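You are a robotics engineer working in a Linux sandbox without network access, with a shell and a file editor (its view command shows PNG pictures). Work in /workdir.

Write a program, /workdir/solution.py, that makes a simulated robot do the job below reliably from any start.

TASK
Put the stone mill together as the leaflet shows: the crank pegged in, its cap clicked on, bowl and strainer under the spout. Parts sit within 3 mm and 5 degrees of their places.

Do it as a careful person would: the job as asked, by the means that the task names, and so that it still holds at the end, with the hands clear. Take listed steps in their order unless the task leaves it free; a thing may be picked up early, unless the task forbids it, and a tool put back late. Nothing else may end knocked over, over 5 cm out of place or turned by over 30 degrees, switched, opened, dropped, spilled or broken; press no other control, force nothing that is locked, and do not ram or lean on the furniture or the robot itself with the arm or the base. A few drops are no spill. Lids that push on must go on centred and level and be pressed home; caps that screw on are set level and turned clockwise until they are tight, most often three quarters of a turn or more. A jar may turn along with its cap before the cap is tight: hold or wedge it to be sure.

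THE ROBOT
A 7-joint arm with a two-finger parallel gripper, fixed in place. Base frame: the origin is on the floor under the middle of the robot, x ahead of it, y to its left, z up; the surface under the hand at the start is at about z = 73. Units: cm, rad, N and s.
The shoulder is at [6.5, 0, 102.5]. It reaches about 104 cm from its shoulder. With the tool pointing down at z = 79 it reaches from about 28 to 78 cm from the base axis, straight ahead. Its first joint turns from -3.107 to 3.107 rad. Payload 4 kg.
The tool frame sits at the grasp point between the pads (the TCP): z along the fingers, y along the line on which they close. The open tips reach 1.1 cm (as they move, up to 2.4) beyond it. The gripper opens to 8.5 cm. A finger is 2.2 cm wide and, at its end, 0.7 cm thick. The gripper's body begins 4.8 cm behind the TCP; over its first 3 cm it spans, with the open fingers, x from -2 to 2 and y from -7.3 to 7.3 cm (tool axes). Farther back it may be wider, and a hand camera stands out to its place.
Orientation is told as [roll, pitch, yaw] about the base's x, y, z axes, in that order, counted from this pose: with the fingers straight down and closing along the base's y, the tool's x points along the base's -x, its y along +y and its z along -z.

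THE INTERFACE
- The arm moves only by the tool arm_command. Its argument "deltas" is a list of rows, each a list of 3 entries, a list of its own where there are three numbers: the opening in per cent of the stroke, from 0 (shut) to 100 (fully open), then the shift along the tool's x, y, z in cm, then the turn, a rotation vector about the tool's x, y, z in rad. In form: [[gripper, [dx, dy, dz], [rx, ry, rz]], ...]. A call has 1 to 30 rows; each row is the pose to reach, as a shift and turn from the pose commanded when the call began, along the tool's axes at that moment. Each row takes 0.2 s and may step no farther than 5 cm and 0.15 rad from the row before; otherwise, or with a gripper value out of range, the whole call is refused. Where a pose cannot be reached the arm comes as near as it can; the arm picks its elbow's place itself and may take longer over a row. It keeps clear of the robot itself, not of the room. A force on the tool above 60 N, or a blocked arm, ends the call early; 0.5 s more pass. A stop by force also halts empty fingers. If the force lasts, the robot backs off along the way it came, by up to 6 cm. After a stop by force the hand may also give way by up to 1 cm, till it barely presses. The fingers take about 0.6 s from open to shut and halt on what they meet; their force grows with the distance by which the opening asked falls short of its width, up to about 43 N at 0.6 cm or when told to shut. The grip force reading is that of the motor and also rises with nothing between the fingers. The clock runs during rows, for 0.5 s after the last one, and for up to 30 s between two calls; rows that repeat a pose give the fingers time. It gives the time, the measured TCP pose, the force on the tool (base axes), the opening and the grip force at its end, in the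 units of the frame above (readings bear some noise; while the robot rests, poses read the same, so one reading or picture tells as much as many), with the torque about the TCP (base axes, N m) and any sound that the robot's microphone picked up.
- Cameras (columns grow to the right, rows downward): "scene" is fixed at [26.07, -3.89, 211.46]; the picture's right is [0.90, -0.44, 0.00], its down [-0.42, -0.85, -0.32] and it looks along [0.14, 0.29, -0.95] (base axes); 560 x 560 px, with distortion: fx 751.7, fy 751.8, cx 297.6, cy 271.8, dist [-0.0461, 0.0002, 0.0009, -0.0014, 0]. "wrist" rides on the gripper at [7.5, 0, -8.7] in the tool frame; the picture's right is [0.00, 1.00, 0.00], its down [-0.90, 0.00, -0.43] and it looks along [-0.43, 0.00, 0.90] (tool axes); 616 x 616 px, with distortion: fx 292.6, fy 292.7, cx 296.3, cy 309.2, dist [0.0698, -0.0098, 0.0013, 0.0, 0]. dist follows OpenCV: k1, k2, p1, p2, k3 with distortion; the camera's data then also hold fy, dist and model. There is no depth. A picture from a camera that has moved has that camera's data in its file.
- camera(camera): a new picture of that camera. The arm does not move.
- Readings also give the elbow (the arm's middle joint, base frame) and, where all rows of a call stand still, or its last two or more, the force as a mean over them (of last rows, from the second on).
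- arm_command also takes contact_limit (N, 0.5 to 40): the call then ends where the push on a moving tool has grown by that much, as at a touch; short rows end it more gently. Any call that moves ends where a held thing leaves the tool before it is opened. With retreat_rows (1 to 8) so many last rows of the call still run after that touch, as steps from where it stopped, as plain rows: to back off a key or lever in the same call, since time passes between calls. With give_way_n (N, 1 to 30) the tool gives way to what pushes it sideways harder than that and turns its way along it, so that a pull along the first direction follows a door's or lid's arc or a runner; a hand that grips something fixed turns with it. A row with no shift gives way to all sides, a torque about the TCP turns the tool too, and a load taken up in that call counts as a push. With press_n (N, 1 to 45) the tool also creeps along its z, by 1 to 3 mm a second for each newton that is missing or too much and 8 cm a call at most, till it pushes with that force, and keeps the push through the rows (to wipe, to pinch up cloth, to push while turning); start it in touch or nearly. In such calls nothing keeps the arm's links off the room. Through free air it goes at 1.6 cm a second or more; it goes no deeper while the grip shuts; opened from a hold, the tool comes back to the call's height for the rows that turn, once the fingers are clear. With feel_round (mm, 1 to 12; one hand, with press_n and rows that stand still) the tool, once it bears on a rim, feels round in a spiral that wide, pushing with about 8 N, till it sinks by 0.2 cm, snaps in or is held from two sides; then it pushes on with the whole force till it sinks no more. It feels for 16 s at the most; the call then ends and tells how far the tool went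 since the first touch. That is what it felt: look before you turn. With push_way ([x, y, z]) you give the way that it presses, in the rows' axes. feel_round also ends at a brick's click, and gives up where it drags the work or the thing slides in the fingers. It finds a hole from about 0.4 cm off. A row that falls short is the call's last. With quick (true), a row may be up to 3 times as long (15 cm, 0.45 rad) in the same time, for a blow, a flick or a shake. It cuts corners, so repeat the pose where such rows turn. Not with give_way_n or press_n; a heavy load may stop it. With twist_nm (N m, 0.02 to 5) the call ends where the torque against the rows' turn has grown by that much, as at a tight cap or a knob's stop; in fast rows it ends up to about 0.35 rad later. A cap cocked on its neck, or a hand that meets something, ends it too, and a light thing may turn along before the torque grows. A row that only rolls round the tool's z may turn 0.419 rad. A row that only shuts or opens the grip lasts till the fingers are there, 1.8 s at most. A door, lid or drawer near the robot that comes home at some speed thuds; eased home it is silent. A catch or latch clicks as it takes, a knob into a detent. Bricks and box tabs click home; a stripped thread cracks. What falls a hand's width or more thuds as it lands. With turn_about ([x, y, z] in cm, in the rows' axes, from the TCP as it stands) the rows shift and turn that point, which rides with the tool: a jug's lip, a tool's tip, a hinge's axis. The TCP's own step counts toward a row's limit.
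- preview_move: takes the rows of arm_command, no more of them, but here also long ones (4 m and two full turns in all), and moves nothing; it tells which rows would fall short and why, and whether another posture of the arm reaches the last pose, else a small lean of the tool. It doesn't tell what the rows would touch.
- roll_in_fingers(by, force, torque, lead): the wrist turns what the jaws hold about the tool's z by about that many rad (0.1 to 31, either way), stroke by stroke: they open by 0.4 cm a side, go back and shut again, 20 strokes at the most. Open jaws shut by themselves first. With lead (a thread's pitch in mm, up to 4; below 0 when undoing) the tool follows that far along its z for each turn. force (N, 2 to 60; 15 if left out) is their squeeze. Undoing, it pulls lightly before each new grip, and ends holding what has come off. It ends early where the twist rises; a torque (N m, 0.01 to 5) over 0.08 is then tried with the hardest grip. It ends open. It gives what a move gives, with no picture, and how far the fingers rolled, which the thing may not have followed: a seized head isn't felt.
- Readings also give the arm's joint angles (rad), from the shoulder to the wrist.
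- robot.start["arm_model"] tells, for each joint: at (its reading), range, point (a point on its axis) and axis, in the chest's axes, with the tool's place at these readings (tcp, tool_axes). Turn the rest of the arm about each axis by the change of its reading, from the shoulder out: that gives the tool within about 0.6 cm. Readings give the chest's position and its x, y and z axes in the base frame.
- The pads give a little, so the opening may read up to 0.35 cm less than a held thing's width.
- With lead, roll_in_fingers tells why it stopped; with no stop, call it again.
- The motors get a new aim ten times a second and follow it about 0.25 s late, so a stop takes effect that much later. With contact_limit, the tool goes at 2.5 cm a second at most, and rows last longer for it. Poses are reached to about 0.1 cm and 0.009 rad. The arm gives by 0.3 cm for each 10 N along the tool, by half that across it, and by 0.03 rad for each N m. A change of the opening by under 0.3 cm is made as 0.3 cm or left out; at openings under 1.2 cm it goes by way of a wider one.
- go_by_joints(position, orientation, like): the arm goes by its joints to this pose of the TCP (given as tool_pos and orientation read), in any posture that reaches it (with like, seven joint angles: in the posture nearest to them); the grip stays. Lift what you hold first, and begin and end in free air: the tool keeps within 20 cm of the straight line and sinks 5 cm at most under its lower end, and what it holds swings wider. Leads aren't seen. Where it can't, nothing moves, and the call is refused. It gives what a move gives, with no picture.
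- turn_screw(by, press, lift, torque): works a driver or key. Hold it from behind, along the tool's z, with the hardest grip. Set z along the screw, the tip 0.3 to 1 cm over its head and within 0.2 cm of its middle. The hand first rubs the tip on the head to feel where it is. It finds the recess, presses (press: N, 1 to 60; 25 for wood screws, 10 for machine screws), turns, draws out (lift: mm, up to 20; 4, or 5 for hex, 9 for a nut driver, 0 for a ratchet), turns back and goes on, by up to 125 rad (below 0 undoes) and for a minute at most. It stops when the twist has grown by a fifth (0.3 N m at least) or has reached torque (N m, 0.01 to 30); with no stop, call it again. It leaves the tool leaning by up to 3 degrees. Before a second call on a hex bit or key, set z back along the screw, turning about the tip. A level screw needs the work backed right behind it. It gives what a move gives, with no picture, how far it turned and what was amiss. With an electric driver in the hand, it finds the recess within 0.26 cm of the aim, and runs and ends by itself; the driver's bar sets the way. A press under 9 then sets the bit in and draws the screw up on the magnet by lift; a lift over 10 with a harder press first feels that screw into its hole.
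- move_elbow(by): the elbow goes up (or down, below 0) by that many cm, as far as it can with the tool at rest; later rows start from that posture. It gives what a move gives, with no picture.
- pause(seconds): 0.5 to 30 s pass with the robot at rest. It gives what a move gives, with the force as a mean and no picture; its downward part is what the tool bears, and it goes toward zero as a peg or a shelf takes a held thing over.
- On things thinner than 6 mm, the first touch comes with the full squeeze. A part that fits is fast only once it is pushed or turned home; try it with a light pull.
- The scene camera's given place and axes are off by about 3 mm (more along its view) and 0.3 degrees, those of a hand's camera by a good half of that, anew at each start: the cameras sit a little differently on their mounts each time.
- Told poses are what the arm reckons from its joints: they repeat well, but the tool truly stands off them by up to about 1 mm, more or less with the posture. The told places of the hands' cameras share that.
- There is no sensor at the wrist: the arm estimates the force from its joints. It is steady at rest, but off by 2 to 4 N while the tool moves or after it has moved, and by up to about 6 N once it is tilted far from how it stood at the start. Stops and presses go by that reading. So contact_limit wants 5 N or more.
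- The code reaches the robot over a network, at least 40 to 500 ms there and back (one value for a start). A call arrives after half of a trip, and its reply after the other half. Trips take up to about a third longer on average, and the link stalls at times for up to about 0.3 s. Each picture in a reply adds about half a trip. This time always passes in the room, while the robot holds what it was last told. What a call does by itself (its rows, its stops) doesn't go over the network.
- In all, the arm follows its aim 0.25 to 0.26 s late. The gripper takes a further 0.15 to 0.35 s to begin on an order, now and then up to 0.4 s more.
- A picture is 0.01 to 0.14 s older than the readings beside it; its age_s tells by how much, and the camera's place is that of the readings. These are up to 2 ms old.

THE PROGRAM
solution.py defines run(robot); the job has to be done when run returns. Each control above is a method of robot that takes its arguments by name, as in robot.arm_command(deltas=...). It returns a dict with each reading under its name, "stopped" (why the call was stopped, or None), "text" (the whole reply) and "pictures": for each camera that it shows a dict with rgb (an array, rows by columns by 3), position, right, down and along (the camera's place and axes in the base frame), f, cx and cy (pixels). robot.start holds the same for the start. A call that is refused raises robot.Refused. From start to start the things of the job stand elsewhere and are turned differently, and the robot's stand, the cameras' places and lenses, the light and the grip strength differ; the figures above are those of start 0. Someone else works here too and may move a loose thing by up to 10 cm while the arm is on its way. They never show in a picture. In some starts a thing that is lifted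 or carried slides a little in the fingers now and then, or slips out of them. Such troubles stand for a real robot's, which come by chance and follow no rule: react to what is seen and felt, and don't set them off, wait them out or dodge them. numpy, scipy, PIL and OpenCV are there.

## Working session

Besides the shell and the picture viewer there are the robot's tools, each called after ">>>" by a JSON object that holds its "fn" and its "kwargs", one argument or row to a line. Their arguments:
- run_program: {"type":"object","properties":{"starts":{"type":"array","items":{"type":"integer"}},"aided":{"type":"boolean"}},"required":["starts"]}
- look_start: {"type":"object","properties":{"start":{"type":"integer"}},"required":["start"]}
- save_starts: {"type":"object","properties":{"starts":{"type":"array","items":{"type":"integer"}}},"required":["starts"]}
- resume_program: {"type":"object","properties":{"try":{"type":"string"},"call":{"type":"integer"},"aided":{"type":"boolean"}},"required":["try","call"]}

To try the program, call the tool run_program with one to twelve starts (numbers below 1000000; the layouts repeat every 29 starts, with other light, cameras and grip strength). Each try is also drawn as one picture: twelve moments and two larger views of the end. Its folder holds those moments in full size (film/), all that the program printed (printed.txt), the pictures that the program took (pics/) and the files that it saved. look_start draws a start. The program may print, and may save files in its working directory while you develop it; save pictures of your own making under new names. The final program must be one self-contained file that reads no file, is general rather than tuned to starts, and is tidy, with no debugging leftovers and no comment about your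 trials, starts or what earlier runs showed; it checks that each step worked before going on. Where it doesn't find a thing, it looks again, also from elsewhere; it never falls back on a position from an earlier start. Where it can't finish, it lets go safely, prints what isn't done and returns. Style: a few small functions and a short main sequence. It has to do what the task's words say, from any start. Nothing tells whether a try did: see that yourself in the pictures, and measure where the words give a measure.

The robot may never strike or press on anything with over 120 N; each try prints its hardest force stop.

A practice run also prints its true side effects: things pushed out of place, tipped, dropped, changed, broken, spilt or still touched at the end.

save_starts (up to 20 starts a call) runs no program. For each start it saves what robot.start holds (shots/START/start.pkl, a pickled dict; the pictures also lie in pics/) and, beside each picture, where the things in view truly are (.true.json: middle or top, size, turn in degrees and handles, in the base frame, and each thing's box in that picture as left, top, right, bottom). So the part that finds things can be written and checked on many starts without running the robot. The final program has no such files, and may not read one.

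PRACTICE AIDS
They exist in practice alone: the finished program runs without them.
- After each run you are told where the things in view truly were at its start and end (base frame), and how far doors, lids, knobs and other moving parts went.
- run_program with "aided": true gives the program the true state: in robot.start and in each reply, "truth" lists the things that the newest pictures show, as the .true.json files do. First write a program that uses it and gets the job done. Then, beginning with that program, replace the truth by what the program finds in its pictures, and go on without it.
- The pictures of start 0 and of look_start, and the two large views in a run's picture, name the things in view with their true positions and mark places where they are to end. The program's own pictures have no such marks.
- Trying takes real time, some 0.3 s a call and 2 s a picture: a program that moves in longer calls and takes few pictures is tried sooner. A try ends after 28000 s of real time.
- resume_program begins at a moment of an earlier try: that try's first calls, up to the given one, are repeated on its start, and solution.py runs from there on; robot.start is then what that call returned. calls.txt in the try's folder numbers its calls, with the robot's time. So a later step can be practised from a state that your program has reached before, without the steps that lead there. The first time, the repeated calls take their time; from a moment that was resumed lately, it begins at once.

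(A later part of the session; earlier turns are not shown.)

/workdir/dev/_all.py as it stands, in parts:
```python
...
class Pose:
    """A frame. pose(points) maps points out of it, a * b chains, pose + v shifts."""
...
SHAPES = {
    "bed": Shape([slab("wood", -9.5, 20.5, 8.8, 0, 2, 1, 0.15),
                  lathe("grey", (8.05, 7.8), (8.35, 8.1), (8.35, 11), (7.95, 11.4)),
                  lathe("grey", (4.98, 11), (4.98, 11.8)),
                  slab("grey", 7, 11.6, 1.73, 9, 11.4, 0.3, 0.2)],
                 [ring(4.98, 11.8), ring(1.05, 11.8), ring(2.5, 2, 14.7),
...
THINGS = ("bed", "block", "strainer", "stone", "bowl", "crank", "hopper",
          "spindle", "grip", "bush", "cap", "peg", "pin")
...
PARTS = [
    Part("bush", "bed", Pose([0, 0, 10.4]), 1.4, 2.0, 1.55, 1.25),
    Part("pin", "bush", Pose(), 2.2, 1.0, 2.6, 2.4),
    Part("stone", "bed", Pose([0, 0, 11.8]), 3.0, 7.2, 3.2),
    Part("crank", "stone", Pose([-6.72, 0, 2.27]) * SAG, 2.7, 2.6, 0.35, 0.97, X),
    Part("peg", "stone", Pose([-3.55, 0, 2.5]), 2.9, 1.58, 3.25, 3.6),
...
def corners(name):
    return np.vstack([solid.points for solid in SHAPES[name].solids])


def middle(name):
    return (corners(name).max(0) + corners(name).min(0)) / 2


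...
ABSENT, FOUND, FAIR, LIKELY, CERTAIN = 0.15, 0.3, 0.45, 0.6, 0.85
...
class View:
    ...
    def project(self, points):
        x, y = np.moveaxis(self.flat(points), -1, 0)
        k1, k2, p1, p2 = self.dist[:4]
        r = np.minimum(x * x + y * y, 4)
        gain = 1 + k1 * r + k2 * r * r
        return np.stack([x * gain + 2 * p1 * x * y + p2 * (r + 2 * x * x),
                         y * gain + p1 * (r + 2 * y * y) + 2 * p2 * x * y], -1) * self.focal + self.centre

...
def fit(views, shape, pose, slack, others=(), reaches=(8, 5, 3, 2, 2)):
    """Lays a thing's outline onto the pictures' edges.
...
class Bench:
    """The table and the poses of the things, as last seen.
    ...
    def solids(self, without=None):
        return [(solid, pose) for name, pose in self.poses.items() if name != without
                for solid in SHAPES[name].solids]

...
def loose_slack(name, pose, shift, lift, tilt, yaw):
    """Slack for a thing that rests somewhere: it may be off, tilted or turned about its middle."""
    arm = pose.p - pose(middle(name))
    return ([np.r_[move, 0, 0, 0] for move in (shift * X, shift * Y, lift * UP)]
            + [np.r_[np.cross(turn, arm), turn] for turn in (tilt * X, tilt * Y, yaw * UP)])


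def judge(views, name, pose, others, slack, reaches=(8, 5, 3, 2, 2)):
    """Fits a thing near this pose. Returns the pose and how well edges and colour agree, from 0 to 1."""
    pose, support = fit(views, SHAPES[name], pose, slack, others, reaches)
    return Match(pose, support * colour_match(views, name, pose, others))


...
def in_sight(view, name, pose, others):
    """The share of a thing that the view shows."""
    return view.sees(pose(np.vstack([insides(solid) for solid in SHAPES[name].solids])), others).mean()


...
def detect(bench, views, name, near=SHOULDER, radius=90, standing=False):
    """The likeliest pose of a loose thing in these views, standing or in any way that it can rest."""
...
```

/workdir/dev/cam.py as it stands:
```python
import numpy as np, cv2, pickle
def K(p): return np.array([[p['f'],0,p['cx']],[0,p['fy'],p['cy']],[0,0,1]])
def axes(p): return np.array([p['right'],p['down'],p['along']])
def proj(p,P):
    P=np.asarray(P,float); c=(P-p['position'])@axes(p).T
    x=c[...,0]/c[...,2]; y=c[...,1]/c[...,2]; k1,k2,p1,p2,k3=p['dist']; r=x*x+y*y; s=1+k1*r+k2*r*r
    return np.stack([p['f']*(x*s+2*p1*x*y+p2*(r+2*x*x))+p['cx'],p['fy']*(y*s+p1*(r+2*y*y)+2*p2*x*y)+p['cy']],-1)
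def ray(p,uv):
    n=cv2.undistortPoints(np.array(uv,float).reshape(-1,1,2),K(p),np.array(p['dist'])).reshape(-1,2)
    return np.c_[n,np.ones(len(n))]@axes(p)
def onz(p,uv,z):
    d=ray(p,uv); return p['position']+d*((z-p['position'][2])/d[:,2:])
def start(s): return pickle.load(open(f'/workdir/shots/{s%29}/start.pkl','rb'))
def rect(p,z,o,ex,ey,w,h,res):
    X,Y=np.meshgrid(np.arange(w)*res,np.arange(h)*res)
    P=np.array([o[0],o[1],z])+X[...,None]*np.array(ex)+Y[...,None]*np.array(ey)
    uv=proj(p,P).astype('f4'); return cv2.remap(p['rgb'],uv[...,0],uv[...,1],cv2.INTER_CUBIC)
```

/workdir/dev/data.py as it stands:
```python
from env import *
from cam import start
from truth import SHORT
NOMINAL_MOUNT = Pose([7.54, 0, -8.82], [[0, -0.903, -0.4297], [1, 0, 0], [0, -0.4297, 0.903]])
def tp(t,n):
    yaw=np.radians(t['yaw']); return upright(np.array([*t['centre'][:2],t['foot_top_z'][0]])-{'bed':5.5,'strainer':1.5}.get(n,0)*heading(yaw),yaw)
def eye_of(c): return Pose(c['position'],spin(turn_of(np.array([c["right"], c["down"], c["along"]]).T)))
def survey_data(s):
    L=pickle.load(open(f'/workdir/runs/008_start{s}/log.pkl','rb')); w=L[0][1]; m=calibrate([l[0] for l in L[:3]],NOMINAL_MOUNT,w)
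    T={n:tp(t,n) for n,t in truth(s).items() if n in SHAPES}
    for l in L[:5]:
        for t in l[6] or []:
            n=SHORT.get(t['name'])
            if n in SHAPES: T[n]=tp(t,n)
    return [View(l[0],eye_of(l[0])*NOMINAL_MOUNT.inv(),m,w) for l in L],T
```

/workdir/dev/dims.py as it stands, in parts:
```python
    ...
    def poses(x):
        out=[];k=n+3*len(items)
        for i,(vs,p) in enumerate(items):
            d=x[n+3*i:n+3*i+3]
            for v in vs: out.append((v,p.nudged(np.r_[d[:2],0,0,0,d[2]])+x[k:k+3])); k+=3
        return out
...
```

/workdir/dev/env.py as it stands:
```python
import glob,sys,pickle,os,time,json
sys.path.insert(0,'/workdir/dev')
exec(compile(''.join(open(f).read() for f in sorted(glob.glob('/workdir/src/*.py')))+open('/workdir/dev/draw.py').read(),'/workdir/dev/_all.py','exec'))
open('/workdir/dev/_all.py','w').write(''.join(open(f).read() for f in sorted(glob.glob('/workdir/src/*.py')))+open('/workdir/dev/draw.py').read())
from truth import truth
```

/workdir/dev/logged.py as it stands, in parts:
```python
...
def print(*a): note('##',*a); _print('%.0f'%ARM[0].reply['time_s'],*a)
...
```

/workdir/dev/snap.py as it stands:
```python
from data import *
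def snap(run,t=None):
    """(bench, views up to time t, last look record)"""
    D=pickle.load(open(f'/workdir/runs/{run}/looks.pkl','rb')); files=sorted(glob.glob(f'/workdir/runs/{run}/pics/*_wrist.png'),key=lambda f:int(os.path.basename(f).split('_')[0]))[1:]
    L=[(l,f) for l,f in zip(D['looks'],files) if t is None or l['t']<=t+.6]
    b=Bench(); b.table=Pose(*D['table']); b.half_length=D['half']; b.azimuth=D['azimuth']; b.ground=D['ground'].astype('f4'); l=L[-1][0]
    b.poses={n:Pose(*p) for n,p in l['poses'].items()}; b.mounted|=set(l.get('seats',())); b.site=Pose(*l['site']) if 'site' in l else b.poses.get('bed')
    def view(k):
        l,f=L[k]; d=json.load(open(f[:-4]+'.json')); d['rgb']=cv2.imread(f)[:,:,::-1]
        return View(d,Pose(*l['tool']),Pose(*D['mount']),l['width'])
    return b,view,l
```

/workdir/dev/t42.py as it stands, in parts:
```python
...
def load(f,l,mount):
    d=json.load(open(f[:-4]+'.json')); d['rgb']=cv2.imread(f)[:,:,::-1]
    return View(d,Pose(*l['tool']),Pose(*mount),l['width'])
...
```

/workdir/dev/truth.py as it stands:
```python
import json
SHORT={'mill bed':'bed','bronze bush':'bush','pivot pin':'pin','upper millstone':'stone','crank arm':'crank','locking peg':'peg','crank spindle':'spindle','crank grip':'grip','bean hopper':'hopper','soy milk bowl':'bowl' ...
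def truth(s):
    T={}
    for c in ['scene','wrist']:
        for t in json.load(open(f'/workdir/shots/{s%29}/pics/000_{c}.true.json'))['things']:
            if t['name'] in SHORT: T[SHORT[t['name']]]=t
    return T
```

View /workdir/runs/046_start151/dbg0.png

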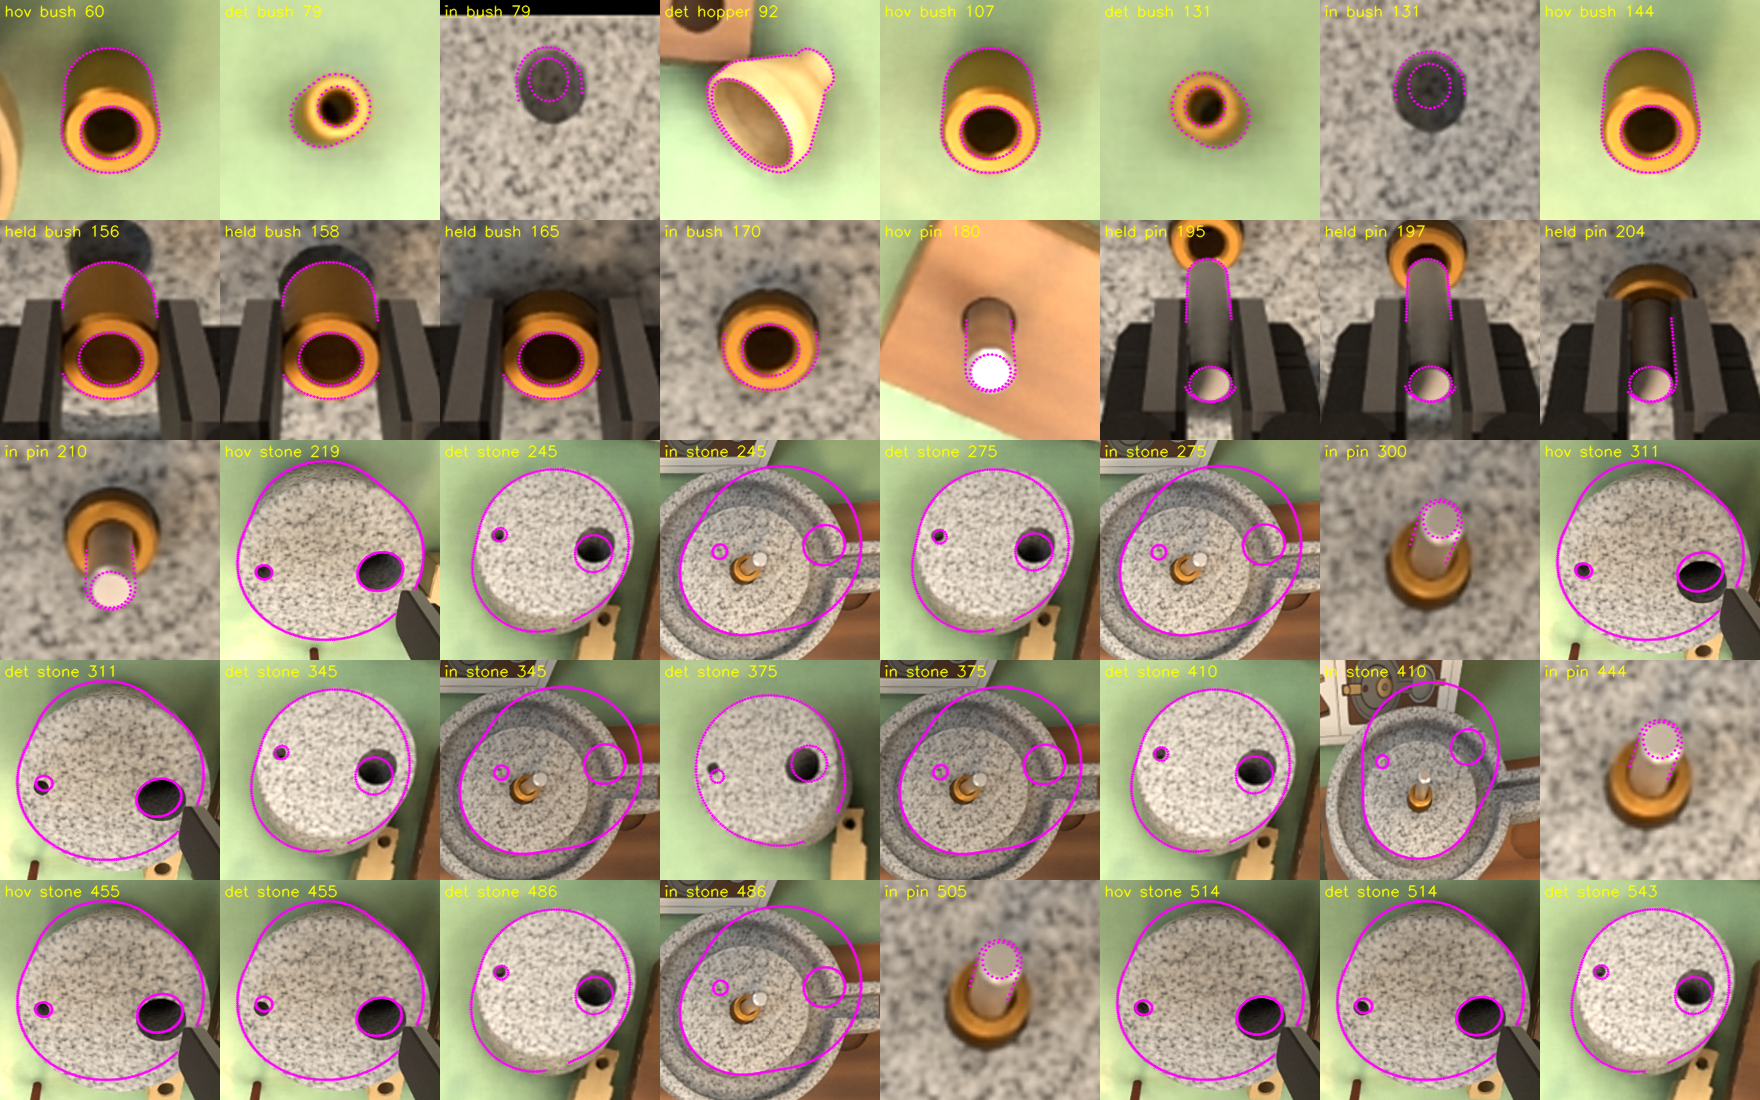

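```bash
cd /workdir/dev; cat > t54.py <<'EOF'
from snap import *
D=pickle.load(open('/workdir/runs/046_start151/looks.pkl','rb'))
for k,l in enumerate(D['looks'][:10]): print(k,l['t'],l['tool'][0],l['true'].get('hopper',{}).get('centre'),l['true'].get('hopper',{}).get('tilt'))
b,view,l=snap('046_start151',61); ims=[]
for k in (-2,-1):
    v=view(k); im=np.ascontiguousarray(v.rgb[:,:,::-1].astype('u1')); n='hopper'; pose=b.poses[n]; others=b.solids(without=n)
    print(in_sight(v,n,pose,others),fit([v],SHAPES[n],pose,loose_slack(n,pose,.4,.12,.02,.1),others))
    for q in v.project(pose(corners(n))): cv2.circle(im,tuple(q.astype(int)),1,(255,0,255),-1)
    ims.append(im)
cv2.imwrite('/tmp/h.png',np.hstack(ims))
EOF
python3 t54.py; awk '$2>28 && $2<70' ../runs/046_start151/trace.txt | cut -c1-150
```

```text
0 10.3 [ 35.02  15.54 105.83] [39.7, 27.3, 75.3] 0
1 13.4 [ 24.12  27.45 105.87] [39.7, 27.3, 75.3] 0
2 19.1 [ 38.67  -3.7  105.91] [39.7, 27.3, 75.3] 0
3 25.9 [ 60.48   7.43 105.62] [39.7, 27.3, 75.3] 0
4 30.8 [ 44.87  38.88 105.58] [39.7, 27.3, 75.3] 0
5 54.9 [37.73 20.03 88.66] [39.7, 27.3, 75.3] 0
6 59.9 [37.83 20.04 80.  ] [35.9, 23.8, 75.3] 0
7 74.0 [33.3   9.69 98.75] [32.1, 26.2, 74.9] 66
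8 76.6 [37.06 19.13 98.72] [32.1, 26.2, 74.9] 66
9 79.1 [26.8  19.98 98.65] [32.1, 26.2, 74.9] 66
1.0 Match(pose=(39.71 27.40 72.96 yaw 1.2 tilt 0.8), score=0.9212827988338192)
1.0 Match(pose=(39.56 27.44 73.06 yaw 1.2 tilt 1.0), score=0.04878048780487805)
7 30.8 [ 44.87  38.88 105.58] F [ 1.4 -1.1  0. ] T [0.29 0.15 0.09] w 8.53  q [ 0.74  0.29 -0.07  1.58  0.04  0.84 -0.04]
8 53.7 [38.8 21.7 92. ] F [-0.6 -0.4  1.5] T [ 0.15 -0.03 -0.22] w 8.53  q [ 0.56  0.32 -0.02  1.92 -0.    0.86  0.07]
9 54.9 [37.73 20.03 88.66] F [-1.2  0.9  0.8] T [-0.06 -0.08 -0.08] w 8.53  q [ 0.55  0.37 -0.01  1.98  0.    0.79  0.07]
10 59.9 [37.83 20.04 80.  ] F [-1.4  1.  -0.3] T [-0.01 -0.15 -0.05] w 8.53  q [ 0.57  0.55  0.01  2.08 -0.02  0.51  0.09]
11 62.1 [37.85 20.05 80.03] F [-1.5  1.  -0.3] T [-0.01 -0.16 -0.05] w 3.60  q [ 0.57  0.55  0.01  2.08 -0.02  0.51  0.09]
12 64.5 [37.82 20.04 77.46] F [-2.   0.2  1.8] T [ 0.14 -0.19  0.01] w 3.63 ['stopped in row 7: contact'] q [ 0.55  0.62  0.    2.08 -0.02  0.45  0.1 
13 65.5 [37.88 20.01 77.6 ] F [-1.5  0.   0.4] T [ 0.12 -0.19  0.  ] w 3.60  q [ 0.56  0.61  0.01  2.08 -0.02  0.45  0.1 ]
14 67.0 [37.88 20.01 77.61] F [-1.4  0.   0.3] T [ 0.12 -0.19  0.  ] w 4.99  q [ 0.56  0.61  0.01  2.08 -0.02  0.45  0.1 ]
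15 68.4 [37.87 19.97 82.65] F [0.  0.2 0.5] T [-0.02  0.11 -0.08] w 4.99  q [ 0.56  0.49  0.01  2.05 -0.02  0.61  0.09]
16 69.9 [37.87 19.97 82.64] F [0.  0.3 0.4] T [-0.04  0.11 -0.08] w 8.53  q [ 0.56  0.49  0.01  2.05 -0.02  0.61  0.09]
```

View /tmp/h.png

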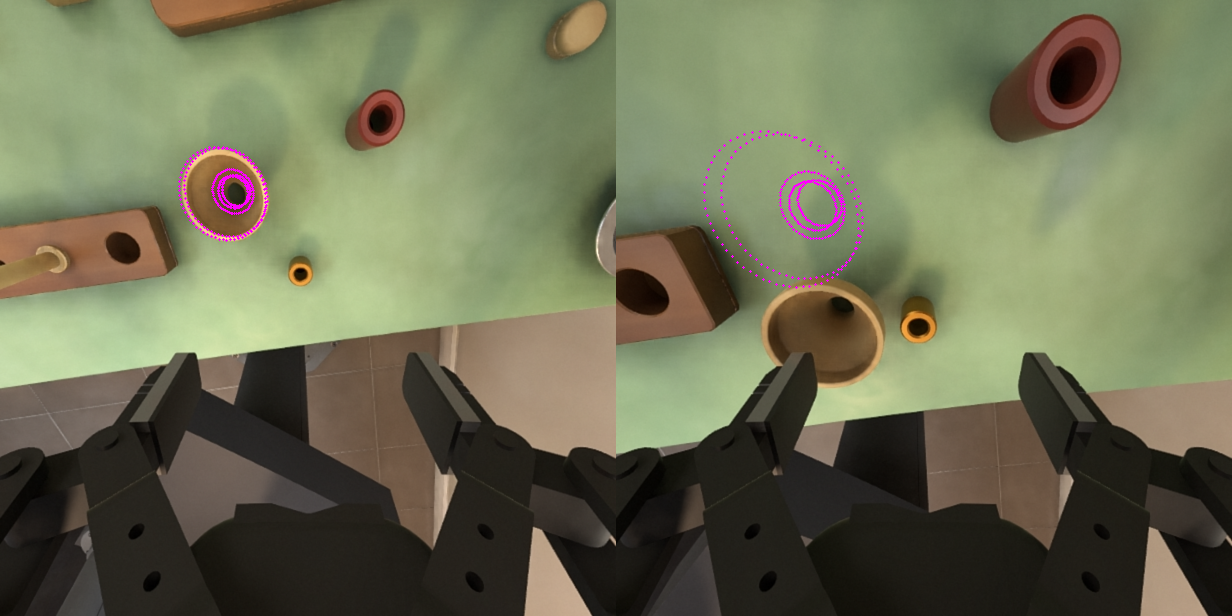

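```bash
cd /workdir/dev; cat data.py | head -30; cat > t55.py <<'EOF'
from snap import *
import multiprocessing as mp
def one(run):
    D=pickle.load(open(f'/workdir/runs/{run}/looks.pkl','rb')); L=D['looks']; out=[]
    _,view,_=snap(run)
    for k,l in enumerate(L):
        if l['held'] or l['width']<8.3 or len(l['poses'])<13 or k+1>=len(L): continue
        R=Pose(*l['tool'])
        if abs(R.tilt-np.radians(155))<.03 and R.p[2]>97: continue
        low=k>0 and not L[k-1]['held'] and np.linalg.norm((Pose(*L[k-1]['tool']).p-R.p)[:2])<.6 and L[k-1]['tool'][0][2]>R.p[2]+.9 and l['t']-L[k-1]['t']<9
        b=Bench(); b.poses={n:Pose(*p) for n,p in l['poses'].items()}; v=view(k)
        nxt=[p.name for p in PARTS if p.name not in l['seats']][:1]
        for n in set(THINGS)-set(l['seats'])-set(nxt):
            pose,others=b.poses[n],b.solids(without=n)
            if np.linalg.norm((v.eye.p-pose.p)[:2])<30 and in_sight(v,n,pose,others)>(.3 if n=='bed' else .7):
                sl=loose_slack(n,pose,.4,.12,.02,.1); t=l['true'].get(n)
                e=np.linalg.norm((pose(middle(n))-t['centre'])[:2]) if t else -1
                out.append((run,l['t'],n,low,e,fit([v],SHAPES[n],pose,sl,others).score,fit([v],SHAPES[n],pose,sl,others,(14,8,5,3,2)).score,pose.tilt))
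    return out
if __name__=='__main__':
    runs=[os.path.basename(d) for d in sorted(glob.glob('/workdir/runs/04[456]_start*')) if not d.endswith(('044_start135','044_start136'))]
    with mp.Pool(2) as p: R=sum(p.map(one,runs),[])
    pickle.dump(R,open('/tmp/stock.pkl','wb'))
    for low in (0,1):
        S=[r for r in R if r[3]==low]; print('low',low,len(S))
        for r in S:
            if r[4]>1 or min(r[5:7])<.5: print('  %s %.0f %s %d err %.2f s %.2f wide %.2f tilt %.2f'%r)
EOF
OMP_NUM_THREADS=1 timeout 570 python3 t55.py
```

```text
from env import *
from cam import start
from truth import SHORT
NOMINAL_MOUNT = Pose([7.54, 0, -8.82], [[0, -0.903, -0.4297], [1, 0, 0], [0, -0.4297, 0.903]])
def tp(t,n):
    yaw=np.radians(t['yaw']); return upright(np.array([*t['centre'][:2],t['foot_top_z'][0]])-{'bed':5.5,'strainer':1.5}.get(n,0)*heading(yaw),yaw)
def eye_of(c): return Pose(c['position'],spin(turn_of(np.array([c["right"], c["down"], c["along"]]).T)))
def survey_data(s):
    L=pickle.load(open(f'/workdir/runs/008_start{s}/log.pkl','rb')); w=L[0][1]; m=calibrate([l[0] for l in L[:3]],NOMINAL_MOUNT,w)
    T={n:tp(t,n) for n,t in truth(s).items() if n in SHAPES}
    for l in L[:5]:
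        for t in l[6] or []:
            n=SHORT.get(t['name'])
            if n in SHAPES: T[n]=tp(t,n)
    return [View(l[0],eye_of(l[0])*NOMINAL_MOUNT.inv(),m,w) for l in L],T
low 0 1461
  044_start131 90 block 0 err 0.05 s 0.48 wide 0.48 tilt 0.00
  044_start131 136 block 0 err 0.03 s 0.94 wide 0.49 tilt 0.00
  044_start131 590 block 0 err 0.03 s 0.96 wide 0.45 tilt 0.00
  044_start132 190 bed 0 err 0.09 s 0.69 wide 0.43 tilt 0.00
  044_start132 243 block 0 err 0.14 s 0.99 wide 0.48 tilt 0.00
  044_start133 98 block 0 err 0.04 s 0.45 wide 0.47 tilt 0.00
  044_start138 541 strainer 0 err 6.04 s 0.07 wide 0.09 tilt 0.00
  045_start135 324 block 0 err 0.10 s 1.00 wide 0.47 tilt 0.00
  045_start136 293 block 0 err 0.06 s 1.00 wide 0.49 tilt 0.00
  045_start140 515 block 0 err 0.12 s 1.00 wide 0.25 tilt 0.00
  045_start144 226 block 0 err 0.12 s 0.96 wide 0.48 tilt 0.00
  045_start146 469 hopper 0 err 0.55 s 0.38 wide 0.43 tilt 0.04
  045_start146 526 hopper 0 err 0.46 s 0.43 wide 0.43 tilt 0.08
  046_start146 321 hopper 0 err 0.61 s 0.41 wide 0.39 tilt 0.04
  046_start150 214 block 0 err 0.24 s 1.00 wide 0.48 tilt 0.00
  046_start151 828 crank 0 err 3.50 s 0.09 wide 0.11 tilt 0.00
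  046_start154 97 block 0 err 0.21 s 0.49 wide 0.39 tilt 0.00
  046_start156 96 block 0 err 0.17 s 0.48 wide 0.47 tilt 0.00
  046_start156 230 block 0 err 0.15 s 0.92 wide 0.47 tilt 0.00
  046_start160 370 block 0 err 0.14 s 0.99 wide 0.45 tilt 0.00
low 1 410
  044_start133 152 block 1 err 0.02 s 0.70 wide 0.49 tilt 0.00
  044_start138 369 strainer 1 err 6.04 s 0.03 wide 0.02 tilt 0.00
  045_start136 263 block 1 err 0.06 s 0.93 wide 0.33 tilt 0.00
  045_start136 508 block 1 err 0.06 s 0.86 wide 0.42 tilt 0.00
  045_start142 378 block 1 err 0.16 s 0.98 wide 0.38 tilt 0.00
  045_start146 270 hopper 1 err 0.55 s 0.45 wide 0.45 tilt 0.04
  046_start146 106 hopper 1 err 0.55 s 0.42 wide 0.45 tilt 0.04
  046_start150 104 block 1 err 0.24 s 0.88 wide 0.47 tilt 0.00
  046_start151 60 hopper 1 err 5.29 s 0.05 wide 0.09 tilt 0.02
  046_start153 151 block 1 err 0.09 s 0.90 wide 0.35 tilt 0.00
  046_start153 220 block 1 err 0.09 s 0.90 wide 0.33 tilt 0.00
  046_start155 199 block 1 err 0.16 s 0.97 wide 0.49 tilt 0.00
```

```bash
cd /workdir/dev; cat t42.py; cat > t56.py <<'EOF'
from snap import *
for T,n_views in ((245,3),(275,8),(345,3),(486,3)):
    b,view,l=snap('046_start151',T); V=[view(-k-1) for k in range(n_views)]
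    t0=time.process_time(); m=detect(b,V,'stone',b.poses['stone'](middle('stone')),22); tr=l['true']['stone']
    print(T,m,m.pose(middle('stone'))-tr['centre'],tr['tilt'],'%.1f'%(time.process_time()-t0))
    for lift,tilt,re_ in ((.6,.15,(8,5,3,2,2)),(.6,.15,(12,8,8,5,5,3,2,2)),(1,.2,(8,8,8,5,5,3,2,2))):
        t0=time.process_time(); r=judge(V,'stone',m.pose,b.solids(without='stone'),loose_slack('stone',m.pose,.5,lift,tilt,.15),re_)
        print('   ',r,r.pose(middle('stone'))-tr['centre'],'%.1f'%(time.process_time()-t0))
EOF
python3 t56.py
```

```text
"""collects the looks with a given part held, of all aided runs"""
from snap import *
def collect(name):
    out={}
    for d in sorted(glob.glob('/workdir/runs/0[34]*_start*')):
        run=os.path.basename(d)
        if not os.path.exists(d+'/looks.pkl'): continue
        D=pickle.load(open(d+'/looks.pkl','rb')); L=D['looks']
        if not L or 'seats' not in L[0] or not L[-1]['true'] or 'site' not in L[0] or L[0]['t']>30: continue
        files=sorted(glob.glob(d+'/pics/*_wrist.png'),key=lambda f:int(os.path.basename(f).split('_')[0]))[1:]
        if len(files)!=len(L): continue
        rows=[]
        for k,l in enumerate(L[:-1]):
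            todo=[p.name for p in PARTS if p.name not in l['seats']]
            if todo and todo[0]==name and l['held'] and not(name=='hopper' and l['width']<3): rows.append((files[k],l,L[k+1],bool(L[k-1]['held'])))
        if rows: out[run]=(D['mount'],rows)
    return out
def load(f,l,mount):
    d=json.load(open(f[:-4]+'.json')); d['rgb']=cv2.imread(f)[:,:,::-1]
    return View(d,Pose(*l['tool']),Pose(*mount),l['width'])
def bench_of(l):
    b=Bench(); b.poses={n:Pose(*p) for n,p in l['poses'].items()}; b.mounted|=set(l['seats']); b.site=Pose(*l['site']); return b
if __name__=='__main__':
    data=collect('pin')
    for run,(mount,rows) in data.items():
        line=run[-3:]
        for f,l,nx,was in rows[:8]:
            tool=Pose(*l['tool'])
            if not was: h0=Pose(*l['held']); line+=' ||'
            line+=' %s t%d'%((tool.inv()(l['true']['pin']['centre'])-h0(middle('pin')))[::2],l['true']['pin']['tilt'])
        print(line.replace('0.','.'))
245 Match(pose=(47.16 50.03 73.23 yaw -44.9 tilt 0.2), score=0.5984354628422425) [-0.15  0.42 -0.77] 12 2.4
    Match(pose=(47.46 49.23 73.95 yaw -42.8 tilt 11.6), score=0.9501246882793017) [-0.06  0.13 -0.11] 0.2
    Match(pose=(47.46 49.23 73.95 yaw -42.8 tilt 11.6), score=0.9476309226932669) [-0.06  0.13 -0.11] 0.3
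    Match(pose=(47.46 49.23 73.95 yaw -42.8 tilt 11.7), score=0.9451371571072319) [-0.06  0.13 -0.1 ] 0.3
275 Match(pose=(47.13 50.07 73.09 yaw -45.0 tilt 0.2), score=0.6193181818181818) [-0.17  0.47 -0.91] 12 3.0
    Match(pose=(47.45 49.25 74.01 yaw -42.7 tilt 11.7), score=0.9375821287779238) [-0.08  0.14 -0.04] 0.5
    Match(pose=(47.45 49.24 74.01 yaw -42.7 tilt 11.7), score=0.938239159001314) [-0.08  0.14 -0.04] 0.8
    Match(pose=(47.45 49.24 74.02 yaw -42.7 tilt 11.7), score=0.938239159001314) [-0.08  0.14 -0.04] 0.8
345 Match(pose=(47.18 49.70 73.20 yaw -47.1 tilt 0.2), score=0.5973856209150327) [-0.13  0.4  -0.7 ] 12 2.3
    Match(pose=(47.45 48.90 73.95 yaw -44.5 tilt 11.4), score=0.9625) [-0.04  0.09 -0.  ] 0.2
    Match(pose=(47.45 48.90 73.95 yaw -44.5 tilt 11.4), score=0.9625) [-0.04  0.09 -0.  ] 0.3
    Match(pose=(47.45 48.89 73.95 yaw -44.5 tilt 11.4), score=0.9576059850374065) [-0.04  0.09  0.  ] 0.3
486 Match(pose=(47.24 49.30 73.23 yaw -46.8 tilt 0.1), score=0.6282722513089005) [-0.16  0.4  -0.67] 12 2.3
    Match(pose=(47.50 48.51 73.94 yaw -46.2 tilt 11.3), score=0.9535175879396985) [-0.09  0.1  -0.01] 0.2
    Match(pose=(47.50 48.51 73.94 yaw -46.2 tilt 11.3), score=0.9535175879396985) [-0.09  0.1  -0.01] 0.3
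    Match(pose=(47.50 48.51 73.95 yaw -46.2 tilt 11.4), score=0.9597989949748744) [-0.09  0.1  -0.  ] 0.3
```

```bash
cd /workdir/dev; cat > t57.py <<'EOF'
from snap import *
import multiprocessing as mp, re
def one(run):
    out=[]
    try:
        D=pickle.load(open(f'/workdir/runs/{run}/looks.pkl','rb')); L=D['looks']
        if 'seats' not in L[0] or not L[-1]['true'] or L[0]['t']>30: return out
    except Exception: return out
    for line in open(f'/workdir/runs/{run}/log.txt'):
        m=re.match(r'\s*(\d+) detect (\w+) \(',line)
        if not m or int(m[1])<55: continue
        T,n=int(m[1]),m[2]; b,view,l=snap(run,T); 
        if n not in l['true'] or Pose(*l['tool']).p[2]<96 or 'site' not in l: continue
        try: V=[view(-k-1) for k in range(3)]
        except Exception: continue
        if min(v.tool.p[2] for v in V)<96: continue
        tr=l['true'][n]; a=detect(b,V,n,np.array(tr['centre']),6)
        if a.pose is None or a.score>CERTAIN or a.score<ABSENT: continue
        size=np.ptp(corners(n),axis=0).max()
        r=judge(V,n,a.pose,b.solids(without=n),loose_slack(n,a.pose,.5,.6,.15,.15))
        out.append('%s %d %s true tilt %d z %.1f | s %.2f t%.0f err %s | s %.2f t%.0f err %s %s'%(run,T,n,tr['tilt'],tr['foot_top_z'][0],a.score,np.degrees(a.pose.tilt),a.pose(middle(n))-tr['centre'],r.score,np.degrees(r.pose.tilt),r.pose(middle(n))-tr['centre'],'<<<' if r.score>a.score+.15 else ''))
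    return out
if __name__=='__main__':
    runs=[os.path.basename(d) for d in sorted(glob.glob('/workdir/runs/0[34]*_start*')) if not d.endswith(('044_start135','044_start136'))]
    with mp.Pool(2) as p:
        for R in p.imap(one,runs):
            for r in R: print(r,flush=True)
EOF
OMP_NUM_THREADS=1 timeout 570 python3 t57.py
```

```text
031_start55 259 bed true tilt 0 z 73.0 | s 0.80 t0 err [ 0.03 -0.1   0.05] | s 0.79 t0 err [ 0.03 -0.11  0.05] 
031_start57 305 bed true tilt 0 z 73.0 | s 0.66 t0 err [-0.16  0.08  0.02] | s 0.66 t0 err [-0.15  0.08  0.03] 
031_start59 272 hopper true tilt 25 z 72.0 | s 0.78 t22 err [0.64 0.11 0.06] | s 0.83 t25 err [ 0.24  0.08 -0.03] 
031_start60 67 bush true tilt 0 z 73.0 | s 0.75 t1 err [ 0.12  0.21 -0.01] | s 0.74 t4 err [ 0.14  0.18 -0.08] 
032_start63 268 bed true tilt 0 z 73.0 | s 0.63 t0 err [-0.08 -0.1   0.04] | s 0.63 t0 err [-0.09 -0.1   0.04] 
032_start69 561 bowl true tilt 0 z 73.0 | s 0.83 t0 err [-0.15  0.2  -0.01] | s 0.82 t1 err [-0.16  0.21 -0.02] 
032_start70 612 bed true tilt 0 z 73.0 | s 0.71 t0 err [ 0.08 -0.07  0.12] | s 0.74 t0 err [ 0.08 -0.07  0.13] 
034_start71 132 pin true tilt 90 z 73.0 | s 0.38 t90 err [0.1  0.14 0.01] | s 0.44 t82 err [ 0.05  0.03 -0.22] 
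034_start71 160 pin true tilt 90 z 73.0 | s 0.49 t90 err [ 0.02 -0.05  0.03] | s 0.54 t89 err [ 0.02 -0.14  0.16] 
034_start73 115 pin true tilt 0 z 73.4 | s 0.81 t0 err [0.24 0.21 0.07] | s 0.89 t2 err [ 0.15  0.28 -0.07] 
034_start73 319 crank true tilt 90 z 73.0 | s 0.84 t90 err [0.2  0.14 0.05] | s 0.84 t89 err [0.2  0.15 0.09] 
034_start73 605 bed true tilt 0 z 73.0 | s 0.73 t0 err [0.17 0.11 0.18] | s 0.74 t0 err [0.18 0.11 0.19] 
034_start73 715 peg true tilt 82 z 82.4 | s 0.37 t82 err [-0.22  0.16  1.39] | s 0.36 t83 err [-0.27  0.12  1.41] 
034_start73 776 peg true tilt 82 z 82.4 | s 0.36 t82 err [ 0.18 -0.08  1.43] | s 0.42 t85 err [0.28 0.24 1.18] 
034_start73 848 peg true tilt 82 z 82.4 | s 0.41 t82 err [ 0.15 -0.06  1.45] | s 0.51 t85 err [0.26 0.25 1.2 ] 
034_start73 909 peg true tilt 82 z 82.4 | s 0.40 t82 err [ 0.18 -0.06  1.43] | s 0.47 t83 err [-0.13  0.07  0.78] 
034_start73 973 peg true tilt 82 z 82.4 | s 0.42 t82 err [0.19 0.13 1.42] | s 0.49 t84 err [0.22 0.23 1.28] 
034_start74 82 bush true tilt 0 z 73.0 | s 0.82 t0 err [-0.1  -0.09 -0.02] | s 0.86 t2 err [-0.08 -0.07 -0.17] 
034_start76 88 bush true tilt 90 z 82.8 | s 0.44 t90 err [ 0.26 -0.18  1.24] | s 0.66 t88 err [0.04 0.12 0.53] <<<
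034_start76 116 bush true tilt 90 z 82.8 | s 0.80 t91 err [-0.05  0.33  1.32] | s 0.79 t93 err [-0.05  0.33  1.35] 
034_start76 148 bush true tilt 90 z 82.8 | s 0.51 t90 err [0.15 0.16 1.27] | s 0.65 t89 err [0.18 0.13 0.87] 
034_start76 204 bush true tilt 90 z 82.8 | s 0.45 t90 err [ 0.14 -0.17  1.29] | s 0.83 t87 err [ 0.13 -0.08  0.01] <<<
034_start76 234 bush true tilt 90 z 82.8 | s 0.79 t91 err [-0.08  0.33  1.31] | s 0.76 t93 err [-0.09  0.34  1.37] 
034_start76 265 bush true tilt 90 z 82.8 | s 0.49 t90 err [0.15 0.17 1.25] | s 0.53 t89 err [0.17 0.13 0.84] 
034_start76 324 bush true tilt 90 z 82.8 | s 0.51 t91 err [ 0.16 -0.13  1.3 ] | s 0.96 t87 err [ 0.14 -0.09  0.01] <<<
034_start76 352 bush true tilt 90 z 82.8 | s 0.72 t90 err [0.08 0.07 1.31] | s 0.77 t89 err [0.07 0.07 1.41] 
034_start76 382 bush true tilt 90 z 82.8 | s 0.47 t90 err [0.16 0.19 1.26] | s 0.58 t89 err [0.17 0.14 0.85] 
034_start76 426 bush true tilt 90 z 82.8 | s 0.34 t1 err [ 0.31 -0.45  1.39] | s 0.35 t5 err [ 0.18 -0.52  1.2 ] 
034_start76 453 bush true tilt 90 z 82.8 | s 0.81 t90 err [-0.08  0.34  1.26] | s 0.77 t93 err [-0.09  0.35  1.28] 
034_start76 484 bush true tilt 90 z 82.8 | s 0.53 t90 err [0.11 0.18 1.24] | s 0.62 t91 err [0.13 0.13 0.85] 
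034_start76 526 bush true tilt 90 z 82.8 | s 0.55 t90 err [0.68 0.09 1.27] | s 0.69 t91 err [0.64 0.13 1.24] 
034_start76 587 bush true tilt 90 z 82.8 | s 0.47 t89 err [ 0.11 -0.08  1.34] | s 0.84 t93 err [ 0.14 -0.07  0.01] <<<
034_start76 618 bush true tilt 90 z 82.8 | s 0.80 t91 err [-0.03  0.35  1.32] | s 0.80 t93 err [-0.05  0.36  1.33] 
034_start76 647 bush true tilt 90 z 82.8 | s 0.48 t90 err [0.13 0.17 1.26] | s 0.59 t90 err [0.15 0.12 0.89] 
034_start76 685 bush true tilt 90 z 82.8 | s 0.80 t90 err [0.48 0.11 1.31] | s 0.90 t94 err [0.49 0.1  1.32] 
034_start77 71 bush true tilt 0 z 73.0 | s 0.84 t1 err [-0.04 -0.04 -0.01] | s 0.92 t2 err [-0.03 -0.03 -0.04] 
034_start78 136 pin true tilt 90 z 72.9 | s 0.46 t90 err [0.15 0.24 0.01] | s 0.47 t78 err [-0.08  0.18 -0.27] 
034_start78 162 pin true tilt 90 z 72.9 | s 0.55 t0 err [1.39 0.04 1.7 ] | s 0.70 t3 err [ 1.45 -0.02  1.67] 
038_start79 142 pin true tilt 0 z 73.4 | s 0.76 t0 err [ 0.1   0.15 -0.02] | s 0.88 t2 err [ 0.05  0.25 -0.18] 
038_start79 327 crank true tilt 0 z 73.0 | s 0.75 t0 err [ 0.19  0.13 -0.08] | s 0.79 t6 err [ 0.23  0.18 -0.1 ] 
038_start79 397 bed true tilt 0 z 73.0 | s 0.63 t0 err [0.11 0.12 0.09] | s 0.63 t0 err [0.11 0.11 0.1 ] 
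038_start81 71 block true tilt 0 z 73.0 | s 0.20 t0 err [-0.29 -0.35  0.01] | s 0.38 t1 err [-0.01 -0.   -0.04] <<<
038_start81 71 hopper true tilt 0 z 74.2 | s 0.37 t5 err [-0.51  0.69 -1.11] | s 0.73 t1 err [ 0.04 -0.02 -0.12] <<<
038_start81 71 spindle true tilt 0 z 73.6 | s 0.43 t0 err [-0.05 -0.01 -0.64] | s 0.51 t4 err [-0.08 -0.06 -0.69] 
038_start81 71 pin true tilt 0 z 73.4 | s 0.76 t0 err [-0.24 -0.15 -0.4 ] | s 0.79 t1 err [-0.23 -0.15 -0.41] 
038_start82 774 bed true tilt 0 z 73.0 | s 0.83 t0 err [-0.08  0.02 -0.  ] | s 0.86 t0 err [-0.08  0.02  0.  ] 
038_start84 313 bed true tilt 0 z 73.0 | s 0.82 t0 err [-0.22 -0.03 -0.  ] | s 0.83 t0 err [-0.21 -0.03 -0.01] 
038_start93 652 bed true tilt 0 z 73.0 | s 0.85 t0 err [-0.1  -0.17 -0.02] | s 0.84 t0 err [-0.1  -0.17 -0.02] 
041_start112 261 pin true tilt 0 z 73.0 | s 0.73 t0 err [ 0.12 -0.02 -0.01] | s 0.73 t1 err [ 0.16 -0.02 -0.15] 
041_start112 434 pin true tilt 0 z 73.0 | s 0.66 t0 err [ 0.12 -0.06 -0.01] | s 0.74 t1 err [ 0.15 -0.05 -0.2 ] 
041_start115 75 grip true tilt 0 z 73.0 | s 0.59 t0 err [-0.24 -0.33 -0.01] | s 0.58 t0 err [-0.25 -0.35 -0.05] 
041_start117 272 hopper true tilt 25 z 72.0 | s 0.77 t6 err [ 0.34 -0.4  -0.15] | s 0.77 t23 err [-0.02 -0.08 -0.03] 
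041_start117 329 hopper true tilt 25 z 72.0 | s 0.77 t7 err [ 0.34 -0.39 -0.13] | s 0.77 t23 err [-0.02 -0.05 -0.04] 
041_start118 86 bush true tilt 0 z 73.0 | s 0.76 t0 err [0.1  0.07 0.01] | s 0.76 t1 err [0.11 0.08 0.01] 
041_start118 130 bush true tilt 0 z 73.0 | s 0.76 t0 err [ 0.1   0.04 -0.01] | s 0.72 t1 err [ 0.1   0.05 -0.02] 
041_start118 326 crank true tilt 0 z 73.0 | s 0.84 t0 err [ 0.22  0.11 -0.1 ] | s 0.84 t2 err [ 0.25  0.1  -0.19] 
041_start120 382 grip true tilt 0 z 73.0 | s 0.79 t0 err [-0.01  0.08 -0.02] | s 0.78 t0 err [-0.    0.09 -0.05] 
041_start121 244 bed true tilt 0 z 73.0 | s 0.65 t0 err [0.05 0.15 0.1 ] | s 0.65 t0 err [0.05 0.14 0.1 ] 
041_start122 554 bed true tilt 0 z 73.0 | s 0.83 t0 err [-0.09  0.04  0.01] | s 0.83 t0 err [-0.09  0.04  0.02] 
042_start112 89 bush true tilt 40 z 83.6 | s 0.34 t90 err [-0.09 -0.21  0.35] | s 0.43 t96 err [ 0.1  -0.17 -0.04] 
042_start112 114 bush true tilt 40 z 83.6 | s 0.37 t90 err [ 0.04 -0.13  0.32] | s 0.43 t91 err [ 0.03 -0.05 -0.01] 
042_start115 66 grip true tilt 0 z 73.0 | s 0.64 t0 err [-0.26 -0.29 -0.  ] | s 0.63 t0 err [-0.27 -0.3  -0.03] 
042_start115 333 bed true tilt 0 z 73.0 | s 0.55 t0 err [-0.22 -0.18 -0.12] | s 0.54 t1 err [-0.23 -0.17 -0.12] 
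042_start115 354 bed true tilt 0 z 73.0 | s 0.51 t0 err [-0.46 -0.01 -0.36] | s 0.54 t1 err [-0.44 -0.03 -0.3 ] 
042_start117 380 hopper true tilt 11 z 72.7 | s 0.83 t10 err [-0.05 -0.07 -0.09] | s 0.82 t11 err [-0.04 -0.04 -0.04] 
042_start125 67 bush true tilt 0 z 73.0 | s 0.79 t1 err [-0.06 -0.05 -0.02] | s 0.74 t3 err [-0.02 -0.06 -0.17] 
044_start131 116 pin true tilt 0 z 73.4 | s 0.82 t0 err [ 0.09 -0.05 -0.09] | s 0.83 t1 err [ 0.07 -0.02 -0.16] 
044_start133 127 pin true tilt 0 z 73.4 | s 0.75 t0 err [ 0.06 -0.13 -0.04] | s 0.80 t3 err [ 0.05 -0.17  0.04] 
044_start133 264 crank true tilt 0 z 73.0 | s 0.84 t0 err [ 0.05 -0.08 -0.06] | s 0.87 t3 err [ 0.06 -0.06 -0.08] 
044_start138 588 bowl true tilt 0 z 73.0 | s 0.85 t0 err [-0.05  0.1   0.11] | s 0.85 t0 err [-0.05  0.1   0.13] 
044_start139 71 block true tilt 0 z 73.0 | s 0.41 t0 err [-0.66 -0.66  0.  ] | s 0.47 t9 err [-0.5  -0.48  0.49] 
044_start139 71 hopper true tilt 0 z 74.2 | s 0.64 t25 err [ 0.14 -1.27 -0.94] | s 0.65 t18 err [ 0.26 -0.65  0.14] 
045_start140 587 bed true tilt 0 z 73.0 | s 0.64 t0 err [-0.06 -0.05 -0.  ] | s 0.64 t0 err [-0.06 -0.05  0.01] 
045_start142 256 bed true tilt 0 z 73.0 | s 0.78 t0 err [-0.18  0.13  0.03] | s 0.77 t0 err [-0.18  0.12  0.03] 
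045_start146 85 bush true tilt 90 z 72.6 | s 0.74 t90 err [-0.06  0.08  0.01] | s 0.73 t91 err [-0.06  0.07  0.01] 
045_start146 486 hopper true tilt 25 z 72.0 | s 0.82 t24 err [-0.22 -0.07 -0.01] | s 0.79 t25 err [-0.12  0.1  -0.01] 
045_start146 505 peg true tilt 0 z 73.0 | s 0.82 t0 err [-0.1   0.09  0.04] | s 0.82 t1 err [-0.11  0.09  0.05] 
045_start146 544 hopper true tilt 25 z 72.0 | s 0.84 t24 err [-0.19 -0.06 -0.03] | s 0.82 t24 err [-0.08  0.1  -0.03] 
045_start146 562 peg true tilt 0 z 73.0 | s 0.84 t0 err [-0.12  0.1   0.01] | s 0.85 t1 err [-0.13  0.11 -0.02] 
046_start146 338 hopper true tilt 24 z 72.1 | s 0.84 t24 err [-0.29 -0.04 -0.05] | s 0.81 t24 err [-0.19  0.1  -0.05] 
046_start146 359 peg true tilt 0 z 73.0 | s 0.80 t0 err [-0.13  0.1   0.02] | s 0.81 t1 err [-0.13  0.1   0.02] 
046_start150 260 bed true tilt 0 z 73.0 | s 0.67 t0 err [0.05 0.1  0.17] | s 0.66 t0 err [0.05 0.1  0.17] 
046_start151 245 stone true tilt 12 z 72.6 | s 0.60 t0 err [-0.15  0.43 -0.77] | s 0.95 t12 err [-0.06  0.13 -0.11] <<<
046_start151 275 stone true tilt 12 z 72.6 | s 0.53 t0 err [-0.13  0.52 -0.95] | s 0.96 t12 err [-0.06  0.28 -0.54] <<<
046_start151 345 stone true tilt 12 z 72.6 | s 0.60 t0 err [-0.12  0.39 -0.69] | s 0.96 t11 err [-0.04  0.09 -0.  ] <<<
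046_start151 375 stone true tilt 12 z 72.6 | s 0.61 t0 err [-0.11  0.53 -0.86] | s 0.97 t12 err [-0.04  0.25 -0.37] <<<
046_start151 410 stone true tilt 12 z 72.6 | s 0.65 t0 err [-0.12  0.38 -0.81] | s 0.90 t6 err [-0.1   0.22 -0.3 ] <<<
046_start151 486 stone true tilt 12 z 72.6 | s 0.63 t0 err [-0.16  0.4  -0.68] | s 0.95 t11 err [-0.09  0.1  -0.01] <<<
046_start151 543 stone true tilt 12 z 72.6 | s 0.66 t0 err [-0.16  0.33 -0.63] | s 0.96 t11 err [-0.08  0.07 -0.01] <<<
046_start151 598 stone true tilt 12 z 72.6 | s 0.61 t0 err [-0.17  0.39 -0.68] | s 0.96 t11 err [-0.1   0.1  -0.03] <<<
046_start151 653 stone true tilt 12 z 72.6 | s 0.64 t0 err [-0.16  0.34 -0.69] | s 0.95 t11 err [-0.09  0.05 -0.04] <<<
046_start151 710 stone true tilt 12 z 72.6 | s 0.63 t0 err [-0.17  0.4  -0.66] | s 0.97 t11 err [-0.12  0.11 -0.05] <<<
046_start151 852 crank true tilt 0 z 73.0 | s 0.78 t0 err [-0.07  0.1  -0.07] | s 0.77 t4 err [-0.05  0.08 -0.11] 
046_start154 129 pin true tilt 0 z 73.4 | s 0.83 t0 err [-0.06 -0.2  -0.16] | s 0.83 t1 err [-0.08 -0.23 -0.19] 
046_start155 127 pin true tilt 90 z 72.9 | s 0.44 t90 err [-0.16  0.11  0.  ] | s 0.50 t84 err [-0.14  0.03 -0.32] 
046_start155 152 pin true tilt 90 z 72.9 | s 0.49 t90 err [-0.11  0.11 -0.06] | s 0.51 t91 err [-0.12  0.11 -0.15] 
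046_start155 280 pin true tilt 90 z 72.8 | s 0.47 t90 err [-0.2   0.02  0.  ] | s 0.57 t92 err [-0.15  0.07 -0.55] 
046_start155 306 pin true tilt 90 z 72.8 | s 0.51 t0 err [-1.22  1.32  1.7 ] | s 0.56 t3 err [-1.3   1.31  1.75] 
046_start156 124 pin true tilt 0 z 73.4 | s 0.85 t0 err [-0.01  0.05 -0.03] | s 0.89 t2 err [-0.02 -0.02 -0.03] 
046_start157 642 bed true tilt 0 z 73.0 | s 0.81 t0 err [-0.05  0.09  0.1 ] | s 0.85 t0 err [-0.05  0.09  0.1 ] 
```

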